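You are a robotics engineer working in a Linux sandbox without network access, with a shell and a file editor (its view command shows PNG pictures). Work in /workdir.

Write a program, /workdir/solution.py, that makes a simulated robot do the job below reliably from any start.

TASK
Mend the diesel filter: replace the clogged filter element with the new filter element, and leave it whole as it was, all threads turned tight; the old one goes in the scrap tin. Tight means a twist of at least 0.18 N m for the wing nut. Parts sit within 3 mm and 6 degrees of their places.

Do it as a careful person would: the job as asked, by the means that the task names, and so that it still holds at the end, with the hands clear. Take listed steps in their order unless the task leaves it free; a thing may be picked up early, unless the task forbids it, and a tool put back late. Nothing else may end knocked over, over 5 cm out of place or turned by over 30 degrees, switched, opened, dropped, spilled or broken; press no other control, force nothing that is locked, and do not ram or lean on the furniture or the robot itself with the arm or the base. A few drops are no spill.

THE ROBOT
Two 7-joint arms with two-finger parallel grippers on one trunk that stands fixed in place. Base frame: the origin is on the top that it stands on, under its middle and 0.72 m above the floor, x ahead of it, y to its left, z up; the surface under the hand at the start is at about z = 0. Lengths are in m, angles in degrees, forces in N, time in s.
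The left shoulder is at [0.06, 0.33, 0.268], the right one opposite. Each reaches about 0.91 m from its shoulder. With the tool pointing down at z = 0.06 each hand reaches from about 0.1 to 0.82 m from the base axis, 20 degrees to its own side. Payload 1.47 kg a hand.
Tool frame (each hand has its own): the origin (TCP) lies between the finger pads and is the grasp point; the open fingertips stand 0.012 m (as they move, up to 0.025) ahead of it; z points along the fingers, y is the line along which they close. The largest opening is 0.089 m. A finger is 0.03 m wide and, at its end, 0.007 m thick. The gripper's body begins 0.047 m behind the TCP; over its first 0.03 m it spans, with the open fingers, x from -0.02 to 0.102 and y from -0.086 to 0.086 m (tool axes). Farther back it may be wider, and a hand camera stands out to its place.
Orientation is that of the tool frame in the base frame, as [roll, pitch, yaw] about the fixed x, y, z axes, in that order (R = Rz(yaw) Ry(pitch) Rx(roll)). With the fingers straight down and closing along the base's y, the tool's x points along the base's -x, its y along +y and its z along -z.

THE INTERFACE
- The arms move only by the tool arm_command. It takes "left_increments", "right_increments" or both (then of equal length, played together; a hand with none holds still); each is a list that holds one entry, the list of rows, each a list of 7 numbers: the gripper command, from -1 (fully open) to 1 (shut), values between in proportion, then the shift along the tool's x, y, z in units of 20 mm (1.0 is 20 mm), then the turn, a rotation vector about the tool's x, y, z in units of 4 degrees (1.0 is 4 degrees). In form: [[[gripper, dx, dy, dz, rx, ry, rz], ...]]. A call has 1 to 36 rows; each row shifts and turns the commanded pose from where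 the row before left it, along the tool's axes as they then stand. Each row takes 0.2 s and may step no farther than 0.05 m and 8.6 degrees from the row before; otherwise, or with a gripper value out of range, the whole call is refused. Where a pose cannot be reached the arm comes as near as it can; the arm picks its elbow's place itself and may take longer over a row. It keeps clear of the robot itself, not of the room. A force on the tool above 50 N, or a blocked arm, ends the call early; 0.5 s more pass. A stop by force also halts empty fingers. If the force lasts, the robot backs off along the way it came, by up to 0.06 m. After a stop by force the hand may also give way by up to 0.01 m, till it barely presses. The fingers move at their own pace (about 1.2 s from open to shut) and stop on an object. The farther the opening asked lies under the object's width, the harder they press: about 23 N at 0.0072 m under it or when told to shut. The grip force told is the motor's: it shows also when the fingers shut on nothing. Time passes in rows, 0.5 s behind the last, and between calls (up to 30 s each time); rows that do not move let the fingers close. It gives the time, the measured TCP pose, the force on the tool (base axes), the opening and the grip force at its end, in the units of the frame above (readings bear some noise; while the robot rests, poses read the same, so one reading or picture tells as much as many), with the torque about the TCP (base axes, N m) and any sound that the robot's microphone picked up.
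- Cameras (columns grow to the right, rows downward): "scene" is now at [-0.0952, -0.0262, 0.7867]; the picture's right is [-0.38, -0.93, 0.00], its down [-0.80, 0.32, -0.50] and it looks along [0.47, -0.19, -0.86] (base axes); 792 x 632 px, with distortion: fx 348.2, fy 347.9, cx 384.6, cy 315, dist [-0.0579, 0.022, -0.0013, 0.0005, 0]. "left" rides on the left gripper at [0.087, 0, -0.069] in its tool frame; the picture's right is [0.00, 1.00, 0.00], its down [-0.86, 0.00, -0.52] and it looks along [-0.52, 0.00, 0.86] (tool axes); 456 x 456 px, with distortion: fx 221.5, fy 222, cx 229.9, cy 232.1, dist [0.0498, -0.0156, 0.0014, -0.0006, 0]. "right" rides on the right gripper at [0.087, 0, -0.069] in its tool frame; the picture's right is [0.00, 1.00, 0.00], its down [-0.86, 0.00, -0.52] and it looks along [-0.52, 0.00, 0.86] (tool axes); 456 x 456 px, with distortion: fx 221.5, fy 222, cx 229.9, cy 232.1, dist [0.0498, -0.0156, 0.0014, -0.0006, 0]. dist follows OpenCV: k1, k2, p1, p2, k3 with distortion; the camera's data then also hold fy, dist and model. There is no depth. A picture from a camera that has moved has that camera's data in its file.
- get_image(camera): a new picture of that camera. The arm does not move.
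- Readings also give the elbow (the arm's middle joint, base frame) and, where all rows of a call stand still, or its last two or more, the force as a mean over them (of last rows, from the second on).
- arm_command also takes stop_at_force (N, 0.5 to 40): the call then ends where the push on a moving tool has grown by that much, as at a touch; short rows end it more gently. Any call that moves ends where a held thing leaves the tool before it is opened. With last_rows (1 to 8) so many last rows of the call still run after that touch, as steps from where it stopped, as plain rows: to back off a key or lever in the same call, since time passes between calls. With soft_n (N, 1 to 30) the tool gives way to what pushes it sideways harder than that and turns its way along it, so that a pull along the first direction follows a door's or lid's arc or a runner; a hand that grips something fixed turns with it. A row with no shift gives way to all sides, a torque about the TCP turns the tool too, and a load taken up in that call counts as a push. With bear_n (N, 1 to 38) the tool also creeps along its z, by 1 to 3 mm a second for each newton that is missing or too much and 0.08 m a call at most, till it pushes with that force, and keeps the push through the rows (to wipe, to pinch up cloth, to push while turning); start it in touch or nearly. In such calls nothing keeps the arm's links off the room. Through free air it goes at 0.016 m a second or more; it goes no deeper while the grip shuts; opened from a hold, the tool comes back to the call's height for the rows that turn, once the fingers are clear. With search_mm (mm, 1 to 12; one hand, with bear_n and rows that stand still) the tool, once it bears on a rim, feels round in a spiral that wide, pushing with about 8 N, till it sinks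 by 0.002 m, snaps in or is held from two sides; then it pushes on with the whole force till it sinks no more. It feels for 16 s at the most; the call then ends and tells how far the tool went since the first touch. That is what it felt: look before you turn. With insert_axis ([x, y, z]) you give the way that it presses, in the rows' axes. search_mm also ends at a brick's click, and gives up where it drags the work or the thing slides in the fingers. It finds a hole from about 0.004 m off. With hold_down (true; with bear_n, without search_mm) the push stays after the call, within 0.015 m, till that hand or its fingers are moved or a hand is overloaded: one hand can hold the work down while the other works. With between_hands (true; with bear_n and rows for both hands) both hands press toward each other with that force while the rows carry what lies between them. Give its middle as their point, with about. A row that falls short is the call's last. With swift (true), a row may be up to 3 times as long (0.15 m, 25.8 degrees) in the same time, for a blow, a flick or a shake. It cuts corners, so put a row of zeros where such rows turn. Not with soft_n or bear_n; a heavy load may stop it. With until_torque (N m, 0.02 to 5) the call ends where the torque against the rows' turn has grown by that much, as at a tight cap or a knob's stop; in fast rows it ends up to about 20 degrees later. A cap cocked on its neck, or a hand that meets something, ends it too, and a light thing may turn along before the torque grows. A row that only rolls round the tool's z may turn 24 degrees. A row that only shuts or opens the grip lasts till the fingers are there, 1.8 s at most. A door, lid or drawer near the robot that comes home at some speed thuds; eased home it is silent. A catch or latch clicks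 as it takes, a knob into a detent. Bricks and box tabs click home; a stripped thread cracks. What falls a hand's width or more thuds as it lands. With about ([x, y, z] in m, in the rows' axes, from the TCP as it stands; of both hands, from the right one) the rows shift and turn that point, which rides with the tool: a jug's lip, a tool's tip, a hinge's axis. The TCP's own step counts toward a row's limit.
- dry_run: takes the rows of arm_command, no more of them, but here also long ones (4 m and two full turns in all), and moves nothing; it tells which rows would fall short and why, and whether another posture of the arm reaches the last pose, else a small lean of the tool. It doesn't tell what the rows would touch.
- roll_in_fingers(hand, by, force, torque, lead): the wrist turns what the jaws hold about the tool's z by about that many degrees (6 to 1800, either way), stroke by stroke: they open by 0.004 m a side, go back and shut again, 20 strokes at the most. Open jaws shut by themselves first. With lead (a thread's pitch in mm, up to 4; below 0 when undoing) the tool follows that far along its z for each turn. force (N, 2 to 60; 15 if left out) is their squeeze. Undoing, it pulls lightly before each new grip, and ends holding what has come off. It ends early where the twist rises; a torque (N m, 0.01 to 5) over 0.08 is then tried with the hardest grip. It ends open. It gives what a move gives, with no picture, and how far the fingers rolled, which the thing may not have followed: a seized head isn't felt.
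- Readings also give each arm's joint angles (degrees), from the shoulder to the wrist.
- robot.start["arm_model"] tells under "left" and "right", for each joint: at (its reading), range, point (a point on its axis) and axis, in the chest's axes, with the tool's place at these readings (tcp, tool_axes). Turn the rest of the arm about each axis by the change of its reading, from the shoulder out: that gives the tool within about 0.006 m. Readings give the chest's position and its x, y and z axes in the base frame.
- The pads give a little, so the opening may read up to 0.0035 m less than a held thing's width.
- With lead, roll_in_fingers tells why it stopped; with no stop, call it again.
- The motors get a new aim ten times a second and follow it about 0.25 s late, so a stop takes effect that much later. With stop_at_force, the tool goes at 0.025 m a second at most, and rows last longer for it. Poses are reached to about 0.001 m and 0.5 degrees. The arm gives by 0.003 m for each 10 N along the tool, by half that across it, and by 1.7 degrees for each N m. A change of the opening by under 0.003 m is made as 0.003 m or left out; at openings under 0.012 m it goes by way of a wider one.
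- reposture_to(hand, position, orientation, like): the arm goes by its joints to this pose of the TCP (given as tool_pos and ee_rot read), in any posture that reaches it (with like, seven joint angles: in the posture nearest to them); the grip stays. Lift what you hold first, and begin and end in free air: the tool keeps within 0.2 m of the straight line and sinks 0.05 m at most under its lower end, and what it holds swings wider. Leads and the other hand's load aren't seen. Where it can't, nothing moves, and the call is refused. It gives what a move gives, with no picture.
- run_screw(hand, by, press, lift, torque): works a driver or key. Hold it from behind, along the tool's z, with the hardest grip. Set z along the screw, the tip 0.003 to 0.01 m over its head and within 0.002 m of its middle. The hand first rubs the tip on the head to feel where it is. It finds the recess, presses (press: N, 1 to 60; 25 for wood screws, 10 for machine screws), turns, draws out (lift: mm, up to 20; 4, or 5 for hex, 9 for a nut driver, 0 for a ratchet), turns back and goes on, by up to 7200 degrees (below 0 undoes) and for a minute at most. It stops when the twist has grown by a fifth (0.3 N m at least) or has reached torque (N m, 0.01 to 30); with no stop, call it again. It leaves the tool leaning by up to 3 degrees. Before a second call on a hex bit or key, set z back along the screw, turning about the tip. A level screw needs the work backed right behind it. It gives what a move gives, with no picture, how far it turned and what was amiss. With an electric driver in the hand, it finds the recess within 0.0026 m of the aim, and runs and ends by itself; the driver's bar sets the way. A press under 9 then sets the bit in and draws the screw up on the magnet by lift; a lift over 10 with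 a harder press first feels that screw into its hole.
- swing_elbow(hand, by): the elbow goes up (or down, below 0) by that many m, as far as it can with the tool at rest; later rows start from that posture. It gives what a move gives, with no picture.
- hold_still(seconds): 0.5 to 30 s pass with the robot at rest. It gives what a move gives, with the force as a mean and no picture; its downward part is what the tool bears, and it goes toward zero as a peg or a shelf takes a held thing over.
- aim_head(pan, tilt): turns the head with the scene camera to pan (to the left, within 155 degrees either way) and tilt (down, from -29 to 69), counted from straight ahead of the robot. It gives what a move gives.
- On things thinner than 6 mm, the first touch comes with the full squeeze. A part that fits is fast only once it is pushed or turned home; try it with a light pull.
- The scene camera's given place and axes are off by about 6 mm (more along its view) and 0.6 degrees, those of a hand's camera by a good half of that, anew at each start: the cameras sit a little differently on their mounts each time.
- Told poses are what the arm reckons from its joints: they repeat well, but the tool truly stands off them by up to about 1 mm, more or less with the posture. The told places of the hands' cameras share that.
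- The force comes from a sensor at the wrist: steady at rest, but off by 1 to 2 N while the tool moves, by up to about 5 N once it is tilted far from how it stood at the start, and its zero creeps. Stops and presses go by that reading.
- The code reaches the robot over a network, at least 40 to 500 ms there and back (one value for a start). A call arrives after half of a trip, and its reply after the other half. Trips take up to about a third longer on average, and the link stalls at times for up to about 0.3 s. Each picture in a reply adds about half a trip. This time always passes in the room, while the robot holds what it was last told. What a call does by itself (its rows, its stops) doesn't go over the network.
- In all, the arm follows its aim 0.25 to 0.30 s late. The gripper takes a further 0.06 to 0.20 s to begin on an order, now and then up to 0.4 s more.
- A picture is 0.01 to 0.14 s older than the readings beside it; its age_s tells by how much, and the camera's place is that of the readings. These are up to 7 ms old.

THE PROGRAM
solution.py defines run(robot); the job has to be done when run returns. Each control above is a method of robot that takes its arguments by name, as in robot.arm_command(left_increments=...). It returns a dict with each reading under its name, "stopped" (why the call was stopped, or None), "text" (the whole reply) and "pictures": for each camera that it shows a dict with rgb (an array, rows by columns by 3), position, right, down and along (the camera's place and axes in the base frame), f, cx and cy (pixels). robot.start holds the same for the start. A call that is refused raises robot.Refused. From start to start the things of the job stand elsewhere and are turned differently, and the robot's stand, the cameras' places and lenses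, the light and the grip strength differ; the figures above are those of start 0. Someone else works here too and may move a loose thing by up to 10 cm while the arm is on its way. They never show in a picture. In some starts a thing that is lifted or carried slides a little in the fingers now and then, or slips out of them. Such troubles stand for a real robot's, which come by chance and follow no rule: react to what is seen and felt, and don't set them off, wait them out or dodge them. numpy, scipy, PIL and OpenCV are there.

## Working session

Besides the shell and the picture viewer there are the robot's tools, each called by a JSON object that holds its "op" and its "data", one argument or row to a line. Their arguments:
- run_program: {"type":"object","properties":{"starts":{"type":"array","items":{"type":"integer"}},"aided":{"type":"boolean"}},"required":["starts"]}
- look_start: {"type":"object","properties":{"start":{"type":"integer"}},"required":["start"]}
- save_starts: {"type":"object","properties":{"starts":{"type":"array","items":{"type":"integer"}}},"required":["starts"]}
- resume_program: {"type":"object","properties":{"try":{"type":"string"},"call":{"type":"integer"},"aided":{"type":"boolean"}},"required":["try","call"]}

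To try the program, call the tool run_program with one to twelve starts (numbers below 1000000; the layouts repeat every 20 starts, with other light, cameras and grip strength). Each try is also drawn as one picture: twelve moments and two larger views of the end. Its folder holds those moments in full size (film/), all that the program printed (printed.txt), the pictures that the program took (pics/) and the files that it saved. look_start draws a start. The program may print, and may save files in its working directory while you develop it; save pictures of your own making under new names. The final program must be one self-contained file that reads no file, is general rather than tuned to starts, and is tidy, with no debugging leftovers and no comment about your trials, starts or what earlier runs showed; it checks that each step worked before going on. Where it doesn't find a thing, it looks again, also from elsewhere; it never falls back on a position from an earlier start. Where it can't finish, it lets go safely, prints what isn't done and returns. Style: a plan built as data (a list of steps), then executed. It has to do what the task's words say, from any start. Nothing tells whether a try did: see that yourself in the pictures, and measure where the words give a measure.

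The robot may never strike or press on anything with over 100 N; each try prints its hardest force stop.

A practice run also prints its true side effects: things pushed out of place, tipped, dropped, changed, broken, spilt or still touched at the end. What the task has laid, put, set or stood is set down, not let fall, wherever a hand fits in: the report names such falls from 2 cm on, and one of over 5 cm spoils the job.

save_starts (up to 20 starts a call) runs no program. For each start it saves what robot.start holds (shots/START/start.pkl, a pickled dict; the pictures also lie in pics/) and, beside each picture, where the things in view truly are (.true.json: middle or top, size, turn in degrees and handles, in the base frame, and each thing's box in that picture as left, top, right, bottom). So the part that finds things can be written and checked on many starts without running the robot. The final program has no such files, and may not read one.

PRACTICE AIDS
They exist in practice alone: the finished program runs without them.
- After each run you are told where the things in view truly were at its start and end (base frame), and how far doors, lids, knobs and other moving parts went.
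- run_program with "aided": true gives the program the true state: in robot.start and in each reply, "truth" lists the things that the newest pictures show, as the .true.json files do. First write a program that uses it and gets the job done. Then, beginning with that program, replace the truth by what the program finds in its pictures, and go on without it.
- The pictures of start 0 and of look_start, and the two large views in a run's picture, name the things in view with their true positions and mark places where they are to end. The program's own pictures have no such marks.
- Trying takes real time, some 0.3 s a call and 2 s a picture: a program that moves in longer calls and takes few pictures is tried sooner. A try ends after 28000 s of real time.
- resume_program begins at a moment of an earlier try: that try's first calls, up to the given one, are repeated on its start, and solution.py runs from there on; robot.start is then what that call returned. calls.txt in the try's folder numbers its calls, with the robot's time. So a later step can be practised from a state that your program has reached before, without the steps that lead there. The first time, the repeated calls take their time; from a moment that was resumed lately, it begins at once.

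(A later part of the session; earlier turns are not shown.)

```bash
cd /workdir; ls; ls dev runs; cat /tmp/bash_jobs.1000/5be6283aca61/stdout | tail -30
```

```text
dev
last.sh
mont.py
pics
runs
shots
solution.py
start0
summ.py
dev:
a1.py
a2.py
ba.pkl
ba.py
data.py
e1.py
e2.py
e3.py
e4.py
e5.py
e6.py
e7.py
e8.py
e9.py
geo.py
lib0.py
pkmont.py

runs:
002_start0
003_start0
004_start0
005_start0
006_start0
007_start0
008_start0
009_start0
010_start1
010_start2
011_start0
012_start23
012_start25
012_start30
012_start36
012_start38
012_start41
013_start40
013_start42
013_start47
013_start48
013_start49
013_start51
013_start52
013_start53
013_start54
013_start55
013_start57
013_start59
/010_start1 [ 1.6 -0.6  5.1] [-0.01  0.06  0.24] 0.23 3227 tcp: 0.29
/010_start2 [1.5 1.7 1.7] [-0.4   0.18  0.26] 0.20 3695 tcp: 0.26
012_start23 [-2.4  1.6  2.2] [-0.03 -0.23  0.  ] 0.27 2179 tcp: 0.33
012_start25 [-1.1  1.1  4.2] [-0.31  0.21 -0.2 ] 0.27 2372 tcp: 0.26
012_start30 [0.2 1.4 0.7] [-0.49  0.12 -0.18] 0.31 2742 tcp: 0.34
012_start36 [-1.7  3.   1.8] [-0.08  0.36 -0.26] 0.22 2510 
012_start38 [-1.6 -1.6 -0.2] [-0.39  0.14 -0.21] 0.23 2043 
012_start41 [-0.3  1.7 -7.4] [0.27 0.22 0.56] 0.35 2233 
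013_start40 [-0.9  0.9  0.1] [0.1  0.02 0.08] 0.40 4552 
013_start42 [ 1.8  2.3 -1.6] [-0.03 -0.11  0.04] 0.21 4077 
013_start47 [-0.9 -0.  -1.4] [-0.37  0.3  -0.27] 0.21 4243 
013_start48 [0.9 1.1 1.4] [-0.21  0.1   0.06] 0.25 4299 
013_start49 [-2.5 -0.6  8.6] [-0.07  0.21  0.25] 0.22 4311 
013_start51 [ 2.  -0.  -2.7] [ 0.05 -0.01  0.29] 0.22 4599 
013_start52 [-1.  -0.8  2.3] [-0.33  0.39  0.05] 0.23 4080 
013_start53 [ 3.3 -0.6  3.9] [-0.    0.1  -0.04] 0.21 4197 
013_start54 [4.7 2.3 3.2] [-0.29 -0.07  0.  ] 0.27 3812 
013_start55 [ 0.6 -0.3 -6.7] [-0.16  0.02 -0.16] 0.27 4603 
013_start57 [-0.9  2.3 -5.3] [-0.03  0.09 -0.4 ] 0.21 4713 
013_start59 [0.3 1.5 6.8] [-0.03  0.75 -0.23] 0.30 4175 
```

```bash
cd /workdir; cat dev/a1.py
```

```text
import numpy as np, cv2, pickle
from scipy.spatial.transform import Rotation

UP = np.array([0.0, 0.0, 1.0])
def turn_about(axis, degrees): return Rotation.from_euler(axis, degrees, degrees=True).as_matrix()
def attitude(yaw, lean=0.0): return turn_about('z', yaw) @ np.diag([-1.0, 1.0, -1.0]) @ turn_about('y', lean)
def at(xy, z): return np.array([xy[0], xy[1], z], float)
def tip(w): return float(np.interp(w, [0, .03, .04, .05, .06, .075, .089], [.025, .025, .024, .0228, .021, .017, .012]))

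class Hand:
    def __init__(self, robot, side):
        self.robot, self.side, self.reading = robot, side, robot.start
        self.grip, self.yaw, self.lean = -1.0, 0.0, 0.0
        self.settle()
    def read(self, name): return np.array(self.reading[f'{self.side}_{name}'], float)
    pos = property(lambda self: self.read('tool_pos'))
    axes = property(lambda self: Rotation.from_euler('xyz', self.read('ee_rot'), degrees=True).as_matrix())
    width = property(lambda self: float(self.read('width')))
    def settle(self, near=None):
        self.aim, self.aim_axes = self.pos, self.axes
        near = self.yaw if near is None else near
        yaw = np.degrees(np.arctan2(-self.aim_axes[0, 1], self.aim_axes[1, 1]))
        self.yaw = near + (yaw - near + 180) % 360 - 180
        local = attitude(self.yaw).T @ self.aim_axes
        self.lean = np.degrees(np.arctan2(local[0, 2], local[2, 2]))
    def leg(self, start, pos=None, yaw=None, lean=None, step=0.04, turn=8.0):
        p0, yaw0, lean0, grip = start
        p1 = p0 if pos is None else np.asarray(pos, float)
        yaw1, lean1 = yaw0 if yaw is None else yaw, lean0 if lean is None else lean
        n = int(max(1, np.ceil(np.linalg.norm(p1 - p0) / step - 1e-6), np.ceil(np.hypot(yaw1 - yaw0, lean1 - lean0) / turn - 1e-6)))
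        return [(np.round(p0 + (p1 - p0) * s, 4), yaw0 + (yaw1 - yaw0) * s, lean0 + (lean1 - lean0) * s, grip) for s in np.arange(1, n + 1) / n]
    def here(self): return (self.aim, self.yaw, self.lean, self.grip)
    def rows(self, path):
        p, R, rows, turned = self.aim, self.aim_axes, [], (self.yaw, self.lean)
        for q, yaw, lean, grip in path:
            S = R if (yaw, lean) == turned and np.array_equal(p, q) else attitude(yaw, lean)
            turned = (yaw, lean)
            rows.append([float(v) for v in np.round([grip, *(R.T @ (q - p) / 0.02), *(Rotation.from_matrix(R.T @ S).as_rotvec(degrees=True) / 4)], 6)])
            p, R = q, S
        return rows, R
    def play(self, path, **options):
        for i in range(0, len(path), 36):
            part, before = path[i:i + 36], self.aim
            q7 = self.read('joint angles')[6]; yaw0 = self.yaw
            rows, self.aim_axes = self.rows(part)
            self.reading = self.robot.arm_command(**{self.side + '_increments': [rows]}, **options)
            self.aim, self.yaw, self.lean, self.grip = part[-1]
            text = self.reading['text']
            extra = [x for x in text.split('\n') if not x.startswith(('left_', 'right_', 'time_s', 'chest', 'head', 'left joints', 'right joints', 'stops so', 'truth'))]
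            if extra and ('as much as' not in extra[0] or len(extra) > 1) : print(f"  [{self.reading['time_s']:.0f}] TEXT", ' | '.join(extra)[:300], self.pos, self.width)
            if "on the row's line" in text:
                way = self.aim - before
                self.aim = np.round(before + way * ((self.pos - before) @ way) / max(way @ way, 1e-12), 4)
                return False
            if self.reading['stopped'] or 'out of reach' in text:
                self.settle(yaw0 - (self.read('joint angles')[6] - q7))
                return False
            e = np.linalg.norm(self.pos - self.aim); a = Rotation.from_matrix(self.axes.T @ self.aim_axes).magnitude() * 57.3
            if e > 0.0018 or a > 0.8: print(f"  [{self.reading['time_s']:.0f}] OFF", np.round((self.pos - self.aim) * 1000, 1), round(a, 1), self.read('force'))
        return True
    def move(self, pos=None, yaw=None, lean=None, step=0.04, turn=8.0, **options):
        return self.play(self.leg(self.here(), pos, yaw, lean, step, turn), **options)
    def height(self, z, step=0.03, **options): return self.move(at(self.aim, z), step=step, **options)
    def jaws(self, w): return self.play([(self.aim, self.yaw, self.lean, grip_for(w))])
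    def rest(self, t=0.5): self.reading = self.robot.hold_still(seconds=t)
    def can(self, poses):
        path, last = [], self.here()
        for p, yaw, lean in poses:
            path += self.leg(last, p, yaw, lean, 0.3, 60); last = path[-1]
        r = self.robot.dry_run(**{self.side + '_increments': [self.rows(path)[0]]})
        if 'fall short' in r['text']: print('   dry', r['text'][:200])
        return 'fall short' not in r['text']
def grip_for(w): return float(np.clip(1 - 2 * w / 0.0887, -1, 1))

def hull(w):
    pts = []
    for z in np.arange(tip(w), -0.047, -0.008):
        half = np.interp(-z, [-0.025, 0, 0.047], [w / 2 + 0.008, w / 2 + 0.017, 0.086])
        pts += [(x, s * y, z) for x in (-0.016, 0, 0.016) for s in (-1, 1) for y in (half, (half + w / 2) / 2, w / 2)]
    for z in (-0.047, -0.062, -0.077):
        pts += [(x, y, z) for x in np.linspace(-0.022, 0.102, 8) for y in np.linspace(-0.086, 0.086, 11) if x < 0.04 or abs(y) < 0.06]
    for z in (-0.09, -0.105, -0.12, -0.14, -0.16):
        pts += [(x, y, z) for x in (-0.042, 0, 0.05, 0.1) for y in np.linspace(-0.06, 0.06, 7)]
    return np.array(pts)
def gap(points, things):
    best = np.full(points.shape[:-1], 1.0)
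    for c, half, r, yaw, top in things:
        d = np.abs((points[..., :2] - c[:2]) @ turn_about('z', yaw)[:2, :2]) - half
        side = np.linalg.norm(np.maximum(d, 0), axis=-1) + np.minimum(d.max(-1), 0) - r
        above = points[..., 2] - top
        best = np.minimum(best, np.where((side > 0) & (above > 0), np.hypot(side, above), np.maximum(side, above)))
    return best.min(-1)

NAMES = dict(nut='wing nut', washer='copper washer', cover='filter cover', plate='pressure plate', old='clogged filter element', new='new filter element', tin='scrap tin', body='filter body')
P = dict(nut=(0.02, 0.183, 0.145, 0.025, 0.024), washer=(0.045, 0.1655, 0.14, 0.015, 0.005), cover=(0.04, 0.155, 0.071, 0.04, 0.069), plate=(0.035, 0.134, 0.105, 0.022, 0.014), old=(0.07, 0.11, 0.035, 0.026, 0.07), new=(0.07, 0.11, 0.035, 0.026, 0.07))
class Stop(Exception): pass
class Lost(Exception): pass
def run(robot):
    h = Hand(robot, 'right'); left = Hand(robot, 'left')
    truth = {}; cnt = [0]; held = [None]; parked = {}
    def now(): return f"[{h.reading['time_s']:.0f}]"
    def note(rep):
        for t in rep.get('truth') or []:
            o = truth.get(t['name'])
            if o and t['name'] in NAMES.values() and t['name'] != NAMES.get(held[0]) and (np.linalg.norm(np.array(o['centre']) - t['centre']) > 0.0025 or abs(o['tilt'] - t['tilt']) > 3):
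                print(now(), 'MOVED', t['name'], o['centre'], o['yaw'], o['tilt'], '->', t['centre'], t['yaw'], t['tilt'], 'hand', h.pos)
            truth[t['name']] = t
    note(robot.start)
    def snap(tag, cam='right'):
        rep = robot.get_image(camera=cam); note(rep); pic = dict(rep['pictures'][cam])
        pic['rgb'] = cv2.imencode('.png', pic['rgb'])[1]
        pickle.dump(dict(pic=pic, truth=rep.get('truth'), all=dict(truth), rep={k: v for k, v in h.reading.items() if k not in ('pictures', 'truth')}), open(f'{cnt[0]:03d}_{tag}.pk', 'wb')); cnt[0] += 1
    def T(n): return truth[NAMES[n]]
    def C(n): return np.array(T(n)['centre'])
    def xy(n): return C(n) * [1, 1, 0]
    def things(skip=None):
        F = xy('body'); z2 = np.zeros(2); a = T('body')['yaw']
        out = [(F, np.array([0.07, 0.045]), 0, a, 0.026), (F, np.array([0.06, 0.0]), 0.01, a, 0.06), (F, z2, 0.04, 0, 0.13), (F, z2, 0.025, 0, 0.17)]
        B = np.array(truth['filter board']['centre'])
        out.append((B + [0, -0.33, 0], np.array([0.135, 0.14]), 0, 0, 0.055))
        if skip != 'tin': out.append((C('tin'), np.array([0.055, 0.05]), 0, T('tin')['yaw'], T('tin')['foot_top_z'][1]))
        for n in P:
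            if n != skip and NAMES[n] in truth and np.linalg.norm(xy(n) - F) > 0.03: out.append((C(n), z2, P[n][3] + 0.015 * (T(n)['tilt'] > 30), 0, T(n)['foot_top_z'][1]))
        return out
    def clearance(p, yaw, lean, w, th): return gap(hull(w) @ attitude(yaw, lean).T + np.asarray(p)[..., None, :], th)
    def spots(n, yaws, lean=0, z=None, w=None):
        B = np.array(truth['filter board']['centre']); r = P[n][3]; F = xy('body')
        X, Y = np.meshgrid(np.arange(-0.135 + r + 0.004, 0.135 - r - 0.003, 0.016), np.arange(-0.164 + r + 0.004, 0.164 - r - 0.003, 0.016))
        G = np.stack([X.ravel() + B[0], Y.ravel() + B[1], 0 * X.ravel() + 0.016], -1); th = things(n)
        own = gap(G[:, None, :], th) - r
        for k in ('new', 'tin'):
            if k != n and np.linalg.norm(xy(k) - F) > 0.03: own = np.minimum(own, np.linalg.norm(G - C(k) * [1, 1, 0], axis=1) - r - 0.065)
        out = []
        for yaw in yaws:
            c = clearance(G + UP * ((P[n][1] - P[n][2]) if z is None else z), yaw, lean, w or P[n][0], th)
            s = np.minimum(np.minimum(c, own + 0.006), 0.014) - 0.01 * np.linalg.norm(G - F, axis=1) - abs(yaw - yaws[0]) * 5e-6
            out += [(s[i], G[i] * [1, 1, 0], yaw) for i in np.argsort(-s)[:3]]
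        return sorted(out, key=lambda o: -o[0])
    def best_yaw(n, p, yaws, w):
        th = things(n); s = [min(clearance(p, y, 0, w, th), 0.015) - abs(y - yaws[0]) * 1e-5 for y in yaws]
        if max(s) < 0.004: print('   tight', n, max(s))
        return yaws[int(np.argmax(s))]
    ref = {}
    def inhand(n, tag):
        snap(f'{n}_{tag}')
        d = h.axes.T @ (C(n) - h.pos)
        if 'grip' in tag: ref[n] = (d, T(n)['tilt'])
        if np.linalg.norm(d - ref[n][0]) > 0.0018 or abs(T(n)['tilt'] - ref[n][1]) > 1 or np.linalg.norm(d[:2]) > 0.002: print(now(), f'inhand {n} {tag}', np.round(d * 1000, 1), 'was', np.round(ref[n][0] * 1000, 1), 'tilt', T(n)['tilt'], 'w', h.width, 'F', h.read('force'))
        if np.linalg.norm(d) > 0.06 or h.width < 0.002:
            print(now(), 'LOST', n, tag, h.pos, T(n)); raise Lost()
        return d
    def go(ok, n):
        if not ok and held[0]:
            print(now(), 'STOPPED carrying', n, h.pos, h.width); inhand(n, 'stopped')
    def pick(n, yaw0, zsafe=0.22):
        w, zg, zf = P[n][:3]; h.jaws(w)
        for i in range(4):
            if 20 < T(n)['tilt'] and not (n in ('new','old','washer') and T(n)['tilt'] > 160): print('TILTED', T(n)); raise Stop()
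            p = xy(n); z = T(n)['foot_top_z'][0] + zg - zf; on = np.linalg.norm(p - xy('body')) < 0.01
            if n == 'nut' and not on: yaw = -((-T(n)['yaw']) % 180); yaw = yaw + 180 if yaw < -165 else yaw; yaw = best_yaw(n, at(p, z), [yaw, yaw - 180] if yaw > -80 else [yaw], w)
            else: yaw = 0 if on else best_yaw(n, at(p, z), [yaw0, 0, -45, -90, -135, -180, -225, -265], w)
            h.move(at(p, zsafe), yaw, 0)
            if not on: snap(n + '_high')
            if np.linalg.norm(xy(n) - p) < 0.002:
                h.height(z + 0.035); snap(n + '_hover')
                if np.linalg.norm(xy(n) - p) < 0.002: break
            h.height(zsafe)
        h.move(at(xy(n), z + 0.01), step=0.01); h.height(z, 0.005, stop_at_force=5); snap(n + '_around')
        h.jaws(0); held[0] = n; inhand(n, 'grip')
    def put(n, p, yaw, surf=0.015):
        w, zg, zf = P[n][:3]; z = surf + zg - zf
        go(h.move(at(p, h.aim[2]), yaw, step=0.03), n); d = inhand(n, 'over'); z += d[2] - ref[n][0][2]
        go(h.height(z + 0.01), n); inhand(n, 'low')
        h.height(z - 0.025, step=0.003, stop_at_force=2); h.jaws(w); h.height(z + 0.035); snap(n + '_put'); held[0] = None; h.height(0.22, 0.04)
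    def lift(n):
        w, zg, zf = P[n][:3]; go(h.height(0.153 + 0.015 + zg - zf, 0.02), n); inhand(n, 'lifted')
    def insert(n):
        w, zg, zf = P[n][:3]; zt = 0.153 + zg - zf
        lift(n); go(h.move(at(xy('body'), zt + 0.015), 0, step=0.03), n); d = inhand(n, 'pre'); dz = d[2] - ref[n][0][2]
        for k in range(7):
            off = 0.0012 * np.array([np.cos(k * 1.047), np.sin(k * 1.047), 0]) * (k > 0)
            q = xy('body') - h.axes @ (d * [1, 1, 0]) * [1, 1, 0] * (np.linalg.norm(d[:2]) > 0.0012) + off
            h.move(at(q, zt + 0.004 + dz), step=0.01)
            h.height(zg - 0.004, step=0.004, stop_at_force=4)
            if h.pos[2] < zg + 0.003 + dz or n == 'nut': break
            print(now(), 'blocked', n, h.pos, h.read('force')); h.height(h.pos[2] + 0.003)
        else: raise Stop()
        inhand(n, 'in')
        if n != 'nut': h.jaws(w); h.height(0.2); snap(n + '_done'); held[0] = None
    def recover(n):
        h.height(0.26); h.rest(1); snap('lost_' + n); h.move(at(xy('body') + [0.08, -0.08, 0], 0.3), 0, 0); snap('lost_' + n); snap('lost_scene', 'scene'); held[0] = None; print(now(), 'LIES', T(n), 'body', C('body'))
    def tries(n, job):
        for k in range(3):
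            try: return job()
            except Lost: recover(n)
        raise Stop()
    def erect():
        for i in range(3):
            c = C('new'); az = T('new')['yaw'] % 180 - 90
            h.move(at(c, 0.22), az - 180, 0); snap('lying')
            if np.linalg.norm(C('new') - c) < 0.002: break
        if T('new')['tilt'] < 45: return
        h.jaws(0.075); ax = turn_about('z', az) @ [1, 0, 0]
        R = attitude(az - 180, 50); g = c - ax * 0.022 - R[:, 2] * 0.004 + UP * 0.002
        h.move(g - R[:, 2] * 0.06 + UP * 0.08, lean=50); h.move(g - R[:, 2] * 0.05); snap('lying_lean'); h.move(g, step=0.005, stop_at_force=5); snap('lying_around'); h.jaws(0); held[0] = 'new'; d = inhand('new', 'lying_grip')
        zc = 0.035 - (attitude(0, -40) @ d)[2]; off = attitude(0, -40) @ d * [1, 1, 0]
        go(h.height(0.16, 0.02), 'new')
        for s, p, yaw in spots('new', [-180, -225, -135, -260, -90], -40, zc, 0.075):
            p = p - turn_about('z', yaw) @ off
            if h.can([(at(p, 0.2), yaw, -40), (at(p, 0.015 + zc), yaw, -40), (at(p, 0.015 + zc) - attitude(yaw, -40)[:, 2] * 0.06, yaw, -40), (at(p, 0.22), yaw, 0)]): break
        print(now(), 'stand at', round(s, 4), p, yaw, zc)
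        go(h.move(at(p, 0.2), yaw, -40, step=0.03, turn=6), 'new'); inhand('new', 'turned'); go(h.height(0.015 + zc + 0.008), 'new'); inhand('new', 'standing')
        h.height(zc, step=0.003, stop_at_force=2); h.jaws(0.075); h.move(h.aim - h.aim_axes[:, 2] * 0.05 + UP * 0.015, step=0.02); snap('stood'); held[0] = None; print(T('new'))
        h.move(at(p, 0.22), lean=0)
    try:
        left.move([0.25, 0.52, 0.42], 0)
        h.move([0.38, -0.02, 0.37], 0); snap('survey0')
        F = xy('body')
        h.move(at(F + [0.1, -0.12, 0], 0.32), 0); snap('survey1')
        h.move(at(F + [-0.03, -0.12, 0], 0.32), -90); snap('survey2')
        for yaw, lean, z, back in [(-180, 0, 0.3, 0), (-180, 0, 0.2, 0), (-90, 0, 0.2, 0), (0, 0, 0.3, 0), (0, -25, 0.215, 0.03), (0, 0, 0.2, 0)]:
            h.move(at(xy('body'), z) - attitude(yaw)[:, 0] * back, yaw, lean); snap('cal')
        F = xy('body')
        h.move(at(F, 0.2), -90); h.jaws(0.012); h.height(0.188, step=0.01); snap('nut_around0')
        h.height(0.175, step=0.001, stop_at_force=2); print(now(), 'hub', h.pos); h.height(h.aim[2] + 0.001); h.jaws(0); held[0] = 'nut'
        h.move(h.aim + UP * 0.0004, 0, turn=10); print(now(), 'first', h.read('torque'), h.read('force'))
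        for k in range(13):
            p = h.aim; wide = (p, 0, 0, grip_for(0.058)); back = h.leg(wide, None, -180, turn=23); shut = (p, -180, 0, 1.0)
            h.play([wide] + back + [shut] + h.leg(shut, p + UP * 0.00075, 0, turn=20))
            if k >= 7:
                h.height(h.aim[2] + 0.002, step=0.001); h.rest(); print(now(), 'pull', k, h.read('force'), h.width)
                if h.read('force')[2] > -2.5: break
                h.height(h.aim[2] - 0.002)
        inhand('nut', 'grip')
        def take(n):
            def job():
                if held[0] != n: pick(n, 0)
                lift(n); s, p, yaw = spots(n, [0, -180, -90, -265])[0]; parked[n] = yaw; print(now(), 'park', n, round(s, 4), np.round(p - xy('body'), 3), yaw); put(n, p, yaw)
            tries(n, job)
        for n in ['nut', 'washer', 'cover', 'plate']:
            take(n); h.move(at(xy('body'), 0.22), 0); snap('look')
        def scrap():
            h.move(at(xy('tin'), 0.25), -90); snap('tin')
            pick('old', 0); lift('old'); p = xy('tin'); yaw = best_yaw('tin', at(p, 0.095), [0, -90, -180], 0.07); go(h.move(at(p, 0.26), yaw), 'old'); snap('tin')
            put('old', xy('tin'), yaw, surf=T('tin')['foot_top_z'][1] - 0.03)
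        tries('old', scrap)
        def renew():
            h.move(at(xy('new'), 0.22), -45, 0); snap('new_look')
            if 45 < T('new')['tilt'] < 135: erect()
            pick('new', 0); insert('new')
        tries('new', renew)
        for n in ['plate', 'cover', 'washer', 'nut']:
            tries(n, lambda: (pick(n, parked[n]), insert(n)))
        for k in range(14):
            p = h.aim
            if not h.move(p - UP * 0.00075, -180, turn=15, until_torque=0.1): break
            p = h.aim; wide = (p, -180, 0, grip_for(0.058)); h.play([wide] + h.leg(wide, None, 0, turn=23) + [(p, 0, 0, 1.0)])
        for j in range(20):
            h.move(yaw=h.yaw - 2.5); h.rest()
            if h.read('torque')[2] > 0.26: break
        print(now(), 'tight', k, j, h.yaw, h.read('torque'), h.pos); h.jaws(0.06); h.height(0.2); snap('end'); h.move(at(xy('body'), 0.22), 0); snap('end'); print(T('body'), T('nut'))
    except Stop:
        print('GAVE UP'); h.jaws(0.08); h.height(0.3); snap('end'); snap('end', 'scene')
```

```bash
cd /workdir; cat dev/data.py dev/geo.py dev/ba.py dev/pkmont.py
```

```text
import pickle, glob, cv2, numpy as np, os, sys
sys.path.insert(0,'/workdir/dev')
from geo import proj
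NAMES = dict(nut='wing nut', washer='copper washer', cover='filter cover', plate='pressure plate', old='clogged filter element', new='new filter element', tin='scrap tin', body='filter body', board='filter board')
def load(f):
    d=pickle.load(open(f,'rb')); d['pic']['rgb']=cv2.imdecode(d['pic']['rgb'],1); d['file']=f
    d['T']={k:t for t in d['truth'] or [] for k,n in NAMES.items() if t['name']==n}
    d['A']={k:d['all'][n] for k,n in NAMES.items() if n in d['all']}
    return d
def crop(d,c,half,size=300,img=None):
    p=d['pic']; uv=proj(p,np.array(c)); s=p['f']*half/((np.array(c)-p['position'])@p['along']); k=size/2/s
    M=np.array([[k,0,size/2-k*uv[0]],[0,k,size/2-k*uv[1]]])
    return cv2.warpAffine(p['rgb'] if img is None else img,M,(size,size),flags=cv2.INTER_CUBIC)[:,:,::-1].copy(),M
def label(im,t,y=12): cv2.putText(im,t,(2,y),0,.4,(0,255,0),1); return im
def sheet(ims,cols,out):
    ims=list(ims)
    while len(ims)%cols: ims.append(np.zeros_like(ims[0]))
    cv2.imwrite(out,np.vstack([np.hstack(ims[r:r+cols]) for r in range(0,len(ims),cols)]))
def tag(f): return f.split('/')[-2][-4:].replace('t','').replace('r','')+'/'+f.split('/')[-1][:-3]
import pickle, numpy as np, cv2
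def load(f): return pickle.load(open(f,'rb'))
def proj(p, P):
    d=np.asarray(P,float)-p['position']; R=np.array([p['right'],p['down'],p['along']])
    c=d@R.T; x,y=c[...,0]/c[...,2],c[...,1]/c[...,2]; k1,k2,p1,p2,k3=p['dist']; r=x*x+y*y; g=1+k1*r+k2*r*r+k3*r**3
    return np.stack([p['f']*(x*g+2*p1*x*y+p2*(r+2*x*x))+p['cx'], p['fy']*(y*g+p1*(r+2*y*y)+2*p2*x*y)+p['cy']],-1)
def rect(p,c,z,half,res):
    g=np.arange(-half,half+res/2,res); X,Y=np.meshgrid(-g,-g,indexing='ij')
    uv=proj(p,np.stack([c[0]+X,c[1]+Y,0*X+z],-1)).astype(np.float32)
    return cv2.remap(p['rgb'],uv[...,0],uv[...,1],cv2.INTER_CUBIC)
import sys; sys.path.insert(0,'/workdir/dev')
from data import *
from scipy.spatial.transform import Rotation as Rot
from scipy.optimize import least_squares
def rays(p,uv):
    K=np.array([[p['f'],0,p['cx']],[0,p['fy'],p['cy']],[0,0,1]])
    n=cv2.undistortPoints(uv.reshape(-1,1,2).astype(np.float64),K,np.array(p['dist'])).reshape(-1,2)
    return np.c_[n,np.ones(len(n))]
def camR(p):
    u,_,v=np.linalg.svd(np.array([p['right'],p['down'],p['along']]).T); return u@v
def corrected(p,x):
    R=camR(p); q=dict(p); q['position']=p['position']+R@x[:3]; R=R@Rot.from_rotvec(x[3:6]).as_matrix(); q['right'],q['down'],q['along']=R.T; return q
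def calibrate(run,use_tcp=False,verbose=False):
    fs=[f for f in sorted(glob.glob(run+'/*.pk'))[:12] if 'cal' in f or 'survey' in f]
    D=[load(f) for f in fs]; F=np.array(D[0]['A']['body']['centre']); res=0.0008; half=0.28
    if use_tcp:
        Rm=np.array([[0,1,0],[-.8558,0,-.5173],[-.5173,0,.8558]]).T
        for d in D:
            R=Rot.from_euler('xyz',d['rep']['right_ee_rot'],degrees=True).as_matrix(); p=d['pic']
            p['position']=np.array(d['rep']['right_tool_pos'])+R@[.0867,0,-.0707]; p['right'],p['down'],p['along']=(R@Rm).T
    x=np.zeros(6)
    for it in range(3):
        g=np.arange(-half,half,res); X,Y=np.meshgrid(g+F[0],g+F[1]-0.05,indexing='ij')
        on=(abs(X-F[0])<.135)&(Y>F[1]-.239)&(Y<F[1]+.089); Z=on*0.015
        ok=((abs(X-F[0])>.15)|(Y>F[1]+.105))&(Y>F[1]-.24)&(X>0.05)&~((X>F[0]+.1)&(Y>F[1]+.1))|((abs(X-F[0])<.12)&(Y>F[1]-.225)&(Y<F[1]+.075))
        P=np.stack([X,Y,Z],-1); O=[];UV=[]
        for d in D:
            q=corrected(d['pic'],x); uv=proj(q,P).astype(np.float32); gr=cv2.cvtColor(d['pic']['rgb'],cv2.COLOR_RGB2GRAY).astype(np.float32)
            o=cv2.remap(gr,uv[...,0],uv[...,1],cv2.INTER_CUBIC); o=cv2.GaussianBlur(o,(0,0),1.2)-cv2.GaussianBlur(o,(0,0),7)
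            v=(uv[...,0]>15)&(uv[...,0]<440)&(uv[...,1]>15)&(uv[...,1]<245)&((P-q['position'])@q['along']>0.05)
            O.append((o,v)); UV.append(q)
        M=[]; w=16; s=9 if it==0 else 4
        for i in range(w+s+1,len(g)-w-s-1,20):
          for j in range(w+s+1,len(g)-w-s-1,20):
            if not ok[i,j]: continue
            vs=[k for k in range(len(D)) if O[k][1][i,j]]
            for a in vs:
              for b in vs:
                if b<=a: continue
                r=cv2.matchTemplate(O[b][0][i-w-s:i+w+s+1,j-w-s:j+w+s+1],O[a][0][i-w:i+w+1,j-w:j+w+1],cv2.TM_CCOEFF_NORMED); u,v=np.unravel_index(r.argmax(),r.shape)
                if r.max()<0.85 or min(u,v)==0 or max(u,v)==2*s: continue
                H=np.array([[r[u+1,v]+r[u-1,v]-2*r[u,v],(r[u+1,v+1]+r[u-1,v-1]-r[u+1,v-1]-r[u-1,v+1])/4],[0,r[u,v+1]+r[u,v-1]-2*r[u,v]]]); H[1,0]=H[0,1]
                if np.linalg.eigvalsh(-H)[0]<0.015: continue
                e=-np.linalg.solve(H,[(r[u+1,v]-r[u-1,v])/2,(r[u,v+1]-r[u,v-1])/2])+[u-s,v-s]
                M.append((a,b,Z[i,j],*rays(D[a]['pic'],proj(UV[a],P[i,j]))[0],*rays(D[b]['pic'],proj(UV[b],P[i,j]+[e[0]*res,e[1]*res,0]))[0]))
        M=np.array(M)
        def f(x):
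            Q=[corrected(d['pic'],x) for d in D]; C=np.array([q['position'] for q in Q]); R=np.array([[q['right'],q['down'],q['along']] for q in Q]); out=[]
            for k,c in ((0,3),(1,6)):
                i=M[:,k].astype(int); v=np.einsum('nj,njk->nk',M[:,c:c+3],R[i]); out.append(C[i]+v*((M[:,2]-C[i,2])/v[:,2])[:,None])
            return (out[0]-out[1])[:,:2].ravel()*1000
        x=least_squares(f,x,loss='cauchy',f_scale=0.4,x_scale=1e-3).x
    r=f(x)
    return x,np.median(abs(r)),len(M)
if __name__=='__main__':
    out={}
    for run in sorted(glob.glob('/workdir/runs/01[023]_*')):
        x,m,n=calibrate(run); out[os.path.basename(run)]=x
        s=''
        if len(out)<6: x2,m2,n2=calibrate(run,True); s=f'tcp: {m2:.2f}'
        print(run[-11:],np.round(x[:3]*1000,1),np.round(np.degrees(x[3:]),2),f'{m:.2f}',n,s,flush=True)
    pickle.dump(out,open('/workdir/dev/ba.pkl','wb'))
import sys,pickle,cv2,numpy as np
out,sc,cols=sys.argv[1],float(sys.argv[2]),int(sys.argv[3])
ims=[]
for f in sys.argv[4:]:
    crop=None
    if ':' in f: f,c=f.split(':'); crop=list(map(int,c.split(',')))
    im=cv2.imdecode(pickle.load(open(f,'rb'))['pic']['rgb'],1)[:,:,::-1].copy()
    if crop: im=im[crop[1]:crop[3],crop[0]:crop[2]]
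    im=cv2.resize(im,None,fx=sc,fy=sc,interpolation=cv2.INTER_CUBIC if sc>1 else cv2.INTER_AREA)
    cv2.putText(im,'/'.join(f.split('/')[-2:])[-32:],(3,14),0,.45,(0,255,0),1)
    ims.append(im)
H=max(i.shape[0] for i in ims);W=max(i.shape[1] for i in ims)
ims=[np.pad(i,((0,H-i.shape[0]),(0,W-i.shape[1]),(0,0))) for i in ims]
while len(ims)%cols: ims.append(np.zeros_like(ims[0]))
cv2.imwrite(out,np.vstack([np.hstack(ims[r:r+cols]) for r in range(0,len(ims),cols)]))
```

```bash
cd /workdir; ls runs/012_start25 | tr '\n' ' '; echo; ls runs/013_start42 | tr '\n' ' '; echo; python3 dev/pkmont.py /tmp/m.png 1 4 runs/012_start25/00[0-8]*.pk runs/012_start25/01[0-2]*.pk
```

```text
000_survey0.pk 001_survey1.pk 002_survey2.pk 003_cal.pk 004_cal.pk 005_cal.pk 006_cal.pk 007_cal.pk 008_cal.pk 009_nut_around0.pk 010_nut_grip.pk 011_nut_lifted.pk 012_nut_over.pk 013_nut_low.pk 014_nut_put.pk 015_look.pk 016_washer_hover.pk 017_washer_around.pk 018_washer_grip.pk 019_washer_lifted.pk 020_washer_over.pk 021_washer_low.pk 022_washer_put.pk 023_look.pk 024_cover_hover.pk 025_cover_around.pk 026_cover_grip.pk 027_cover_lifted.pk 028_cover_over.pk 029_cover_low.pk 030_cover_put.pk 031_look.pk 032_plate_hover.pk 033_plate_around.pk 034_plate_grip.pk 035_plate_lifted.pk 036_plate_over.pk 037_plate_low.pk 038_plate_put.pk 039_look.pk 040_tin.pk 041_old_hover.pk 042_old_around.pk 043_old_grip.pk 044_old_lifted.pk 045_tin.pk 046_old_over.pk 047_old_low.pk 048_old_put.pk 049_new_look.pk 050_new_high.pk 051_new_hover.pk 052_new_around.pk 053_new_grip.pk 054_new_lifted.pk 055_new_pre.pk 056_new_in.pk 057_new_done.pk 058_plate_high.pk 059_plate_hover.pk 060_plate_around.pk 061_plate_grip.pk 062_plate_lifted.pk 063_plate_pre.pk 064_plate_in.pk 065_plate_done.pk 066_cover_high.pk 067_cover_hover.pk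 068_cover_around.pk 069_cover_grip.pk 070_cover_lifted.pk 071_cover_pre.pk 072_cover_in.pk 073_cover_done.pk 074_washer_high.pk 075_washer_hover.pk 076_washer_around.pk 077_washer_grip.pk 078_washer_lifted.pk 079_washer_pre.pk 080_washer_in.pk 081_washer_done.pk 082_nut_high.pk 083_nut_hover.pk 084_nut_around.pk 085_nut_grip.pk 086_nut_lifted.pk 087_nut_pre.pk 088_nut_in.pk 089_end.pk 090_end.pk calls.txt film film.png pics printed.txt solution.py 
000_survey0.pk 001_survey_ref.pk 002_survey_ref.pk 003_survey_ref.pk 004_survey_ref.pk 005_cal.pk 006_cal.pk 007_cal.pk 008_cal.pk 009_cal.pk 010_cal.pk 011_nut_around0.pk 012_nut_grip.pk 013_nut_lifted.pk 014_nut_held.pk 015_nut_fell.pk 016_nut_high.pk 017_nut_hover.pk 018_nut_around.pk 019_nut_grip.pk 020_nut_lifted.pk 021_nut_fell.pk 022_nut_odd.pk 023_nut_odd.pk 024_nut_odd.pk 025_nut_odd_near.pk 026_look.pk 027_washer_hover.pk 028_washer_around.pk 029_washer_grip.pk 030_washer_lifted.pk 031_washer_held.pk 032_washer_fell.pk 033_washer_high.pk 034_washer_hover.pk 035_washer_high.pk 036_washer_hover.pk 037_washer_around.pk 038_washer_grip.pk 039_washer_lifted.pk 040_washer_fell.pk 041_washer_high.pk 042_washer_hover.pk 043_washer_around.pk 044_washer_grip.pk 045_washer_lifted.pk 046_washer_held.pk 047_washer_fell.pk 048_washer_odd.pk 049_washer_odd.pk 050_washer_odd.pk 051_washer_odd_near.pk 052_survey_washer.pk 053_survey_washer.pk 054_survey_washer.pk 055_survey_washer.pk 056_look.pk 057_cover_hover.pk 058_cover_around.pk 059_cover_grip.pk 060_cover_lifted.pk 061_cover_fell.pk 062_cover_odd.pk 063_cover_odd.pk 064_cover_odd.pk 065_look.pk 066_plate_hover.pk 067_plate_around.pk 068_plate_grip.pk 069_plate_lifted.pk 070_plate_held.pk 071_plate_fell.pk 072_plate_high.pk 073_plate_hover.pk 074_plate_around.pk 075_plate_grip.pk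 076_plate_lifted.pk 077_plate_fell.pk 078_plate_high.pk 079_plate_hover.pk 080_plate_around.pk 081_plate_grip.pk 082_plate_lifted.pk 083_plate_held.pk 084_plate_fell.pk 085_plate_odd.pk 086_plate_odd.pk 087_plate_odd.pk 088_plate_odd_near.pk 089_survey_plate.pk 090_survey_plate.pk 091_survey_plate.pk 092_survey_plate.pk 093_look.pk 094_old_hover.pk 095_old_around.pk 096_old_grip.pk 097_old_lifted.pk 098_old_fell.pk 099_old_odd.pk 100_old_odd.pk 101_old_odd.pk 102_old_odd_near.pk 103_new_look.pk 104_look.pk 105_new_high.pk 106_new_hover.pk 107_new_around.pk 108_new_grip.pk 109_new_lifted.pk 110_new_fell.pk 111_new_high.pk 112_new_hover.pk 113_new_around.pk 114_new_grip.pk 115_new_lifted.pk 116_new_held.pk 117_new_fell.pk 118_new_odd.pk 119_new_odd.pk 120_new_odd.pk 121_new_odd_near.pk 122_survey_new.pk 123_survey_new.pk 124_survey_new.pk 125_survey_new.pk 126_end.pk calls.txt film film.png pics printed.txt solution.py 
```

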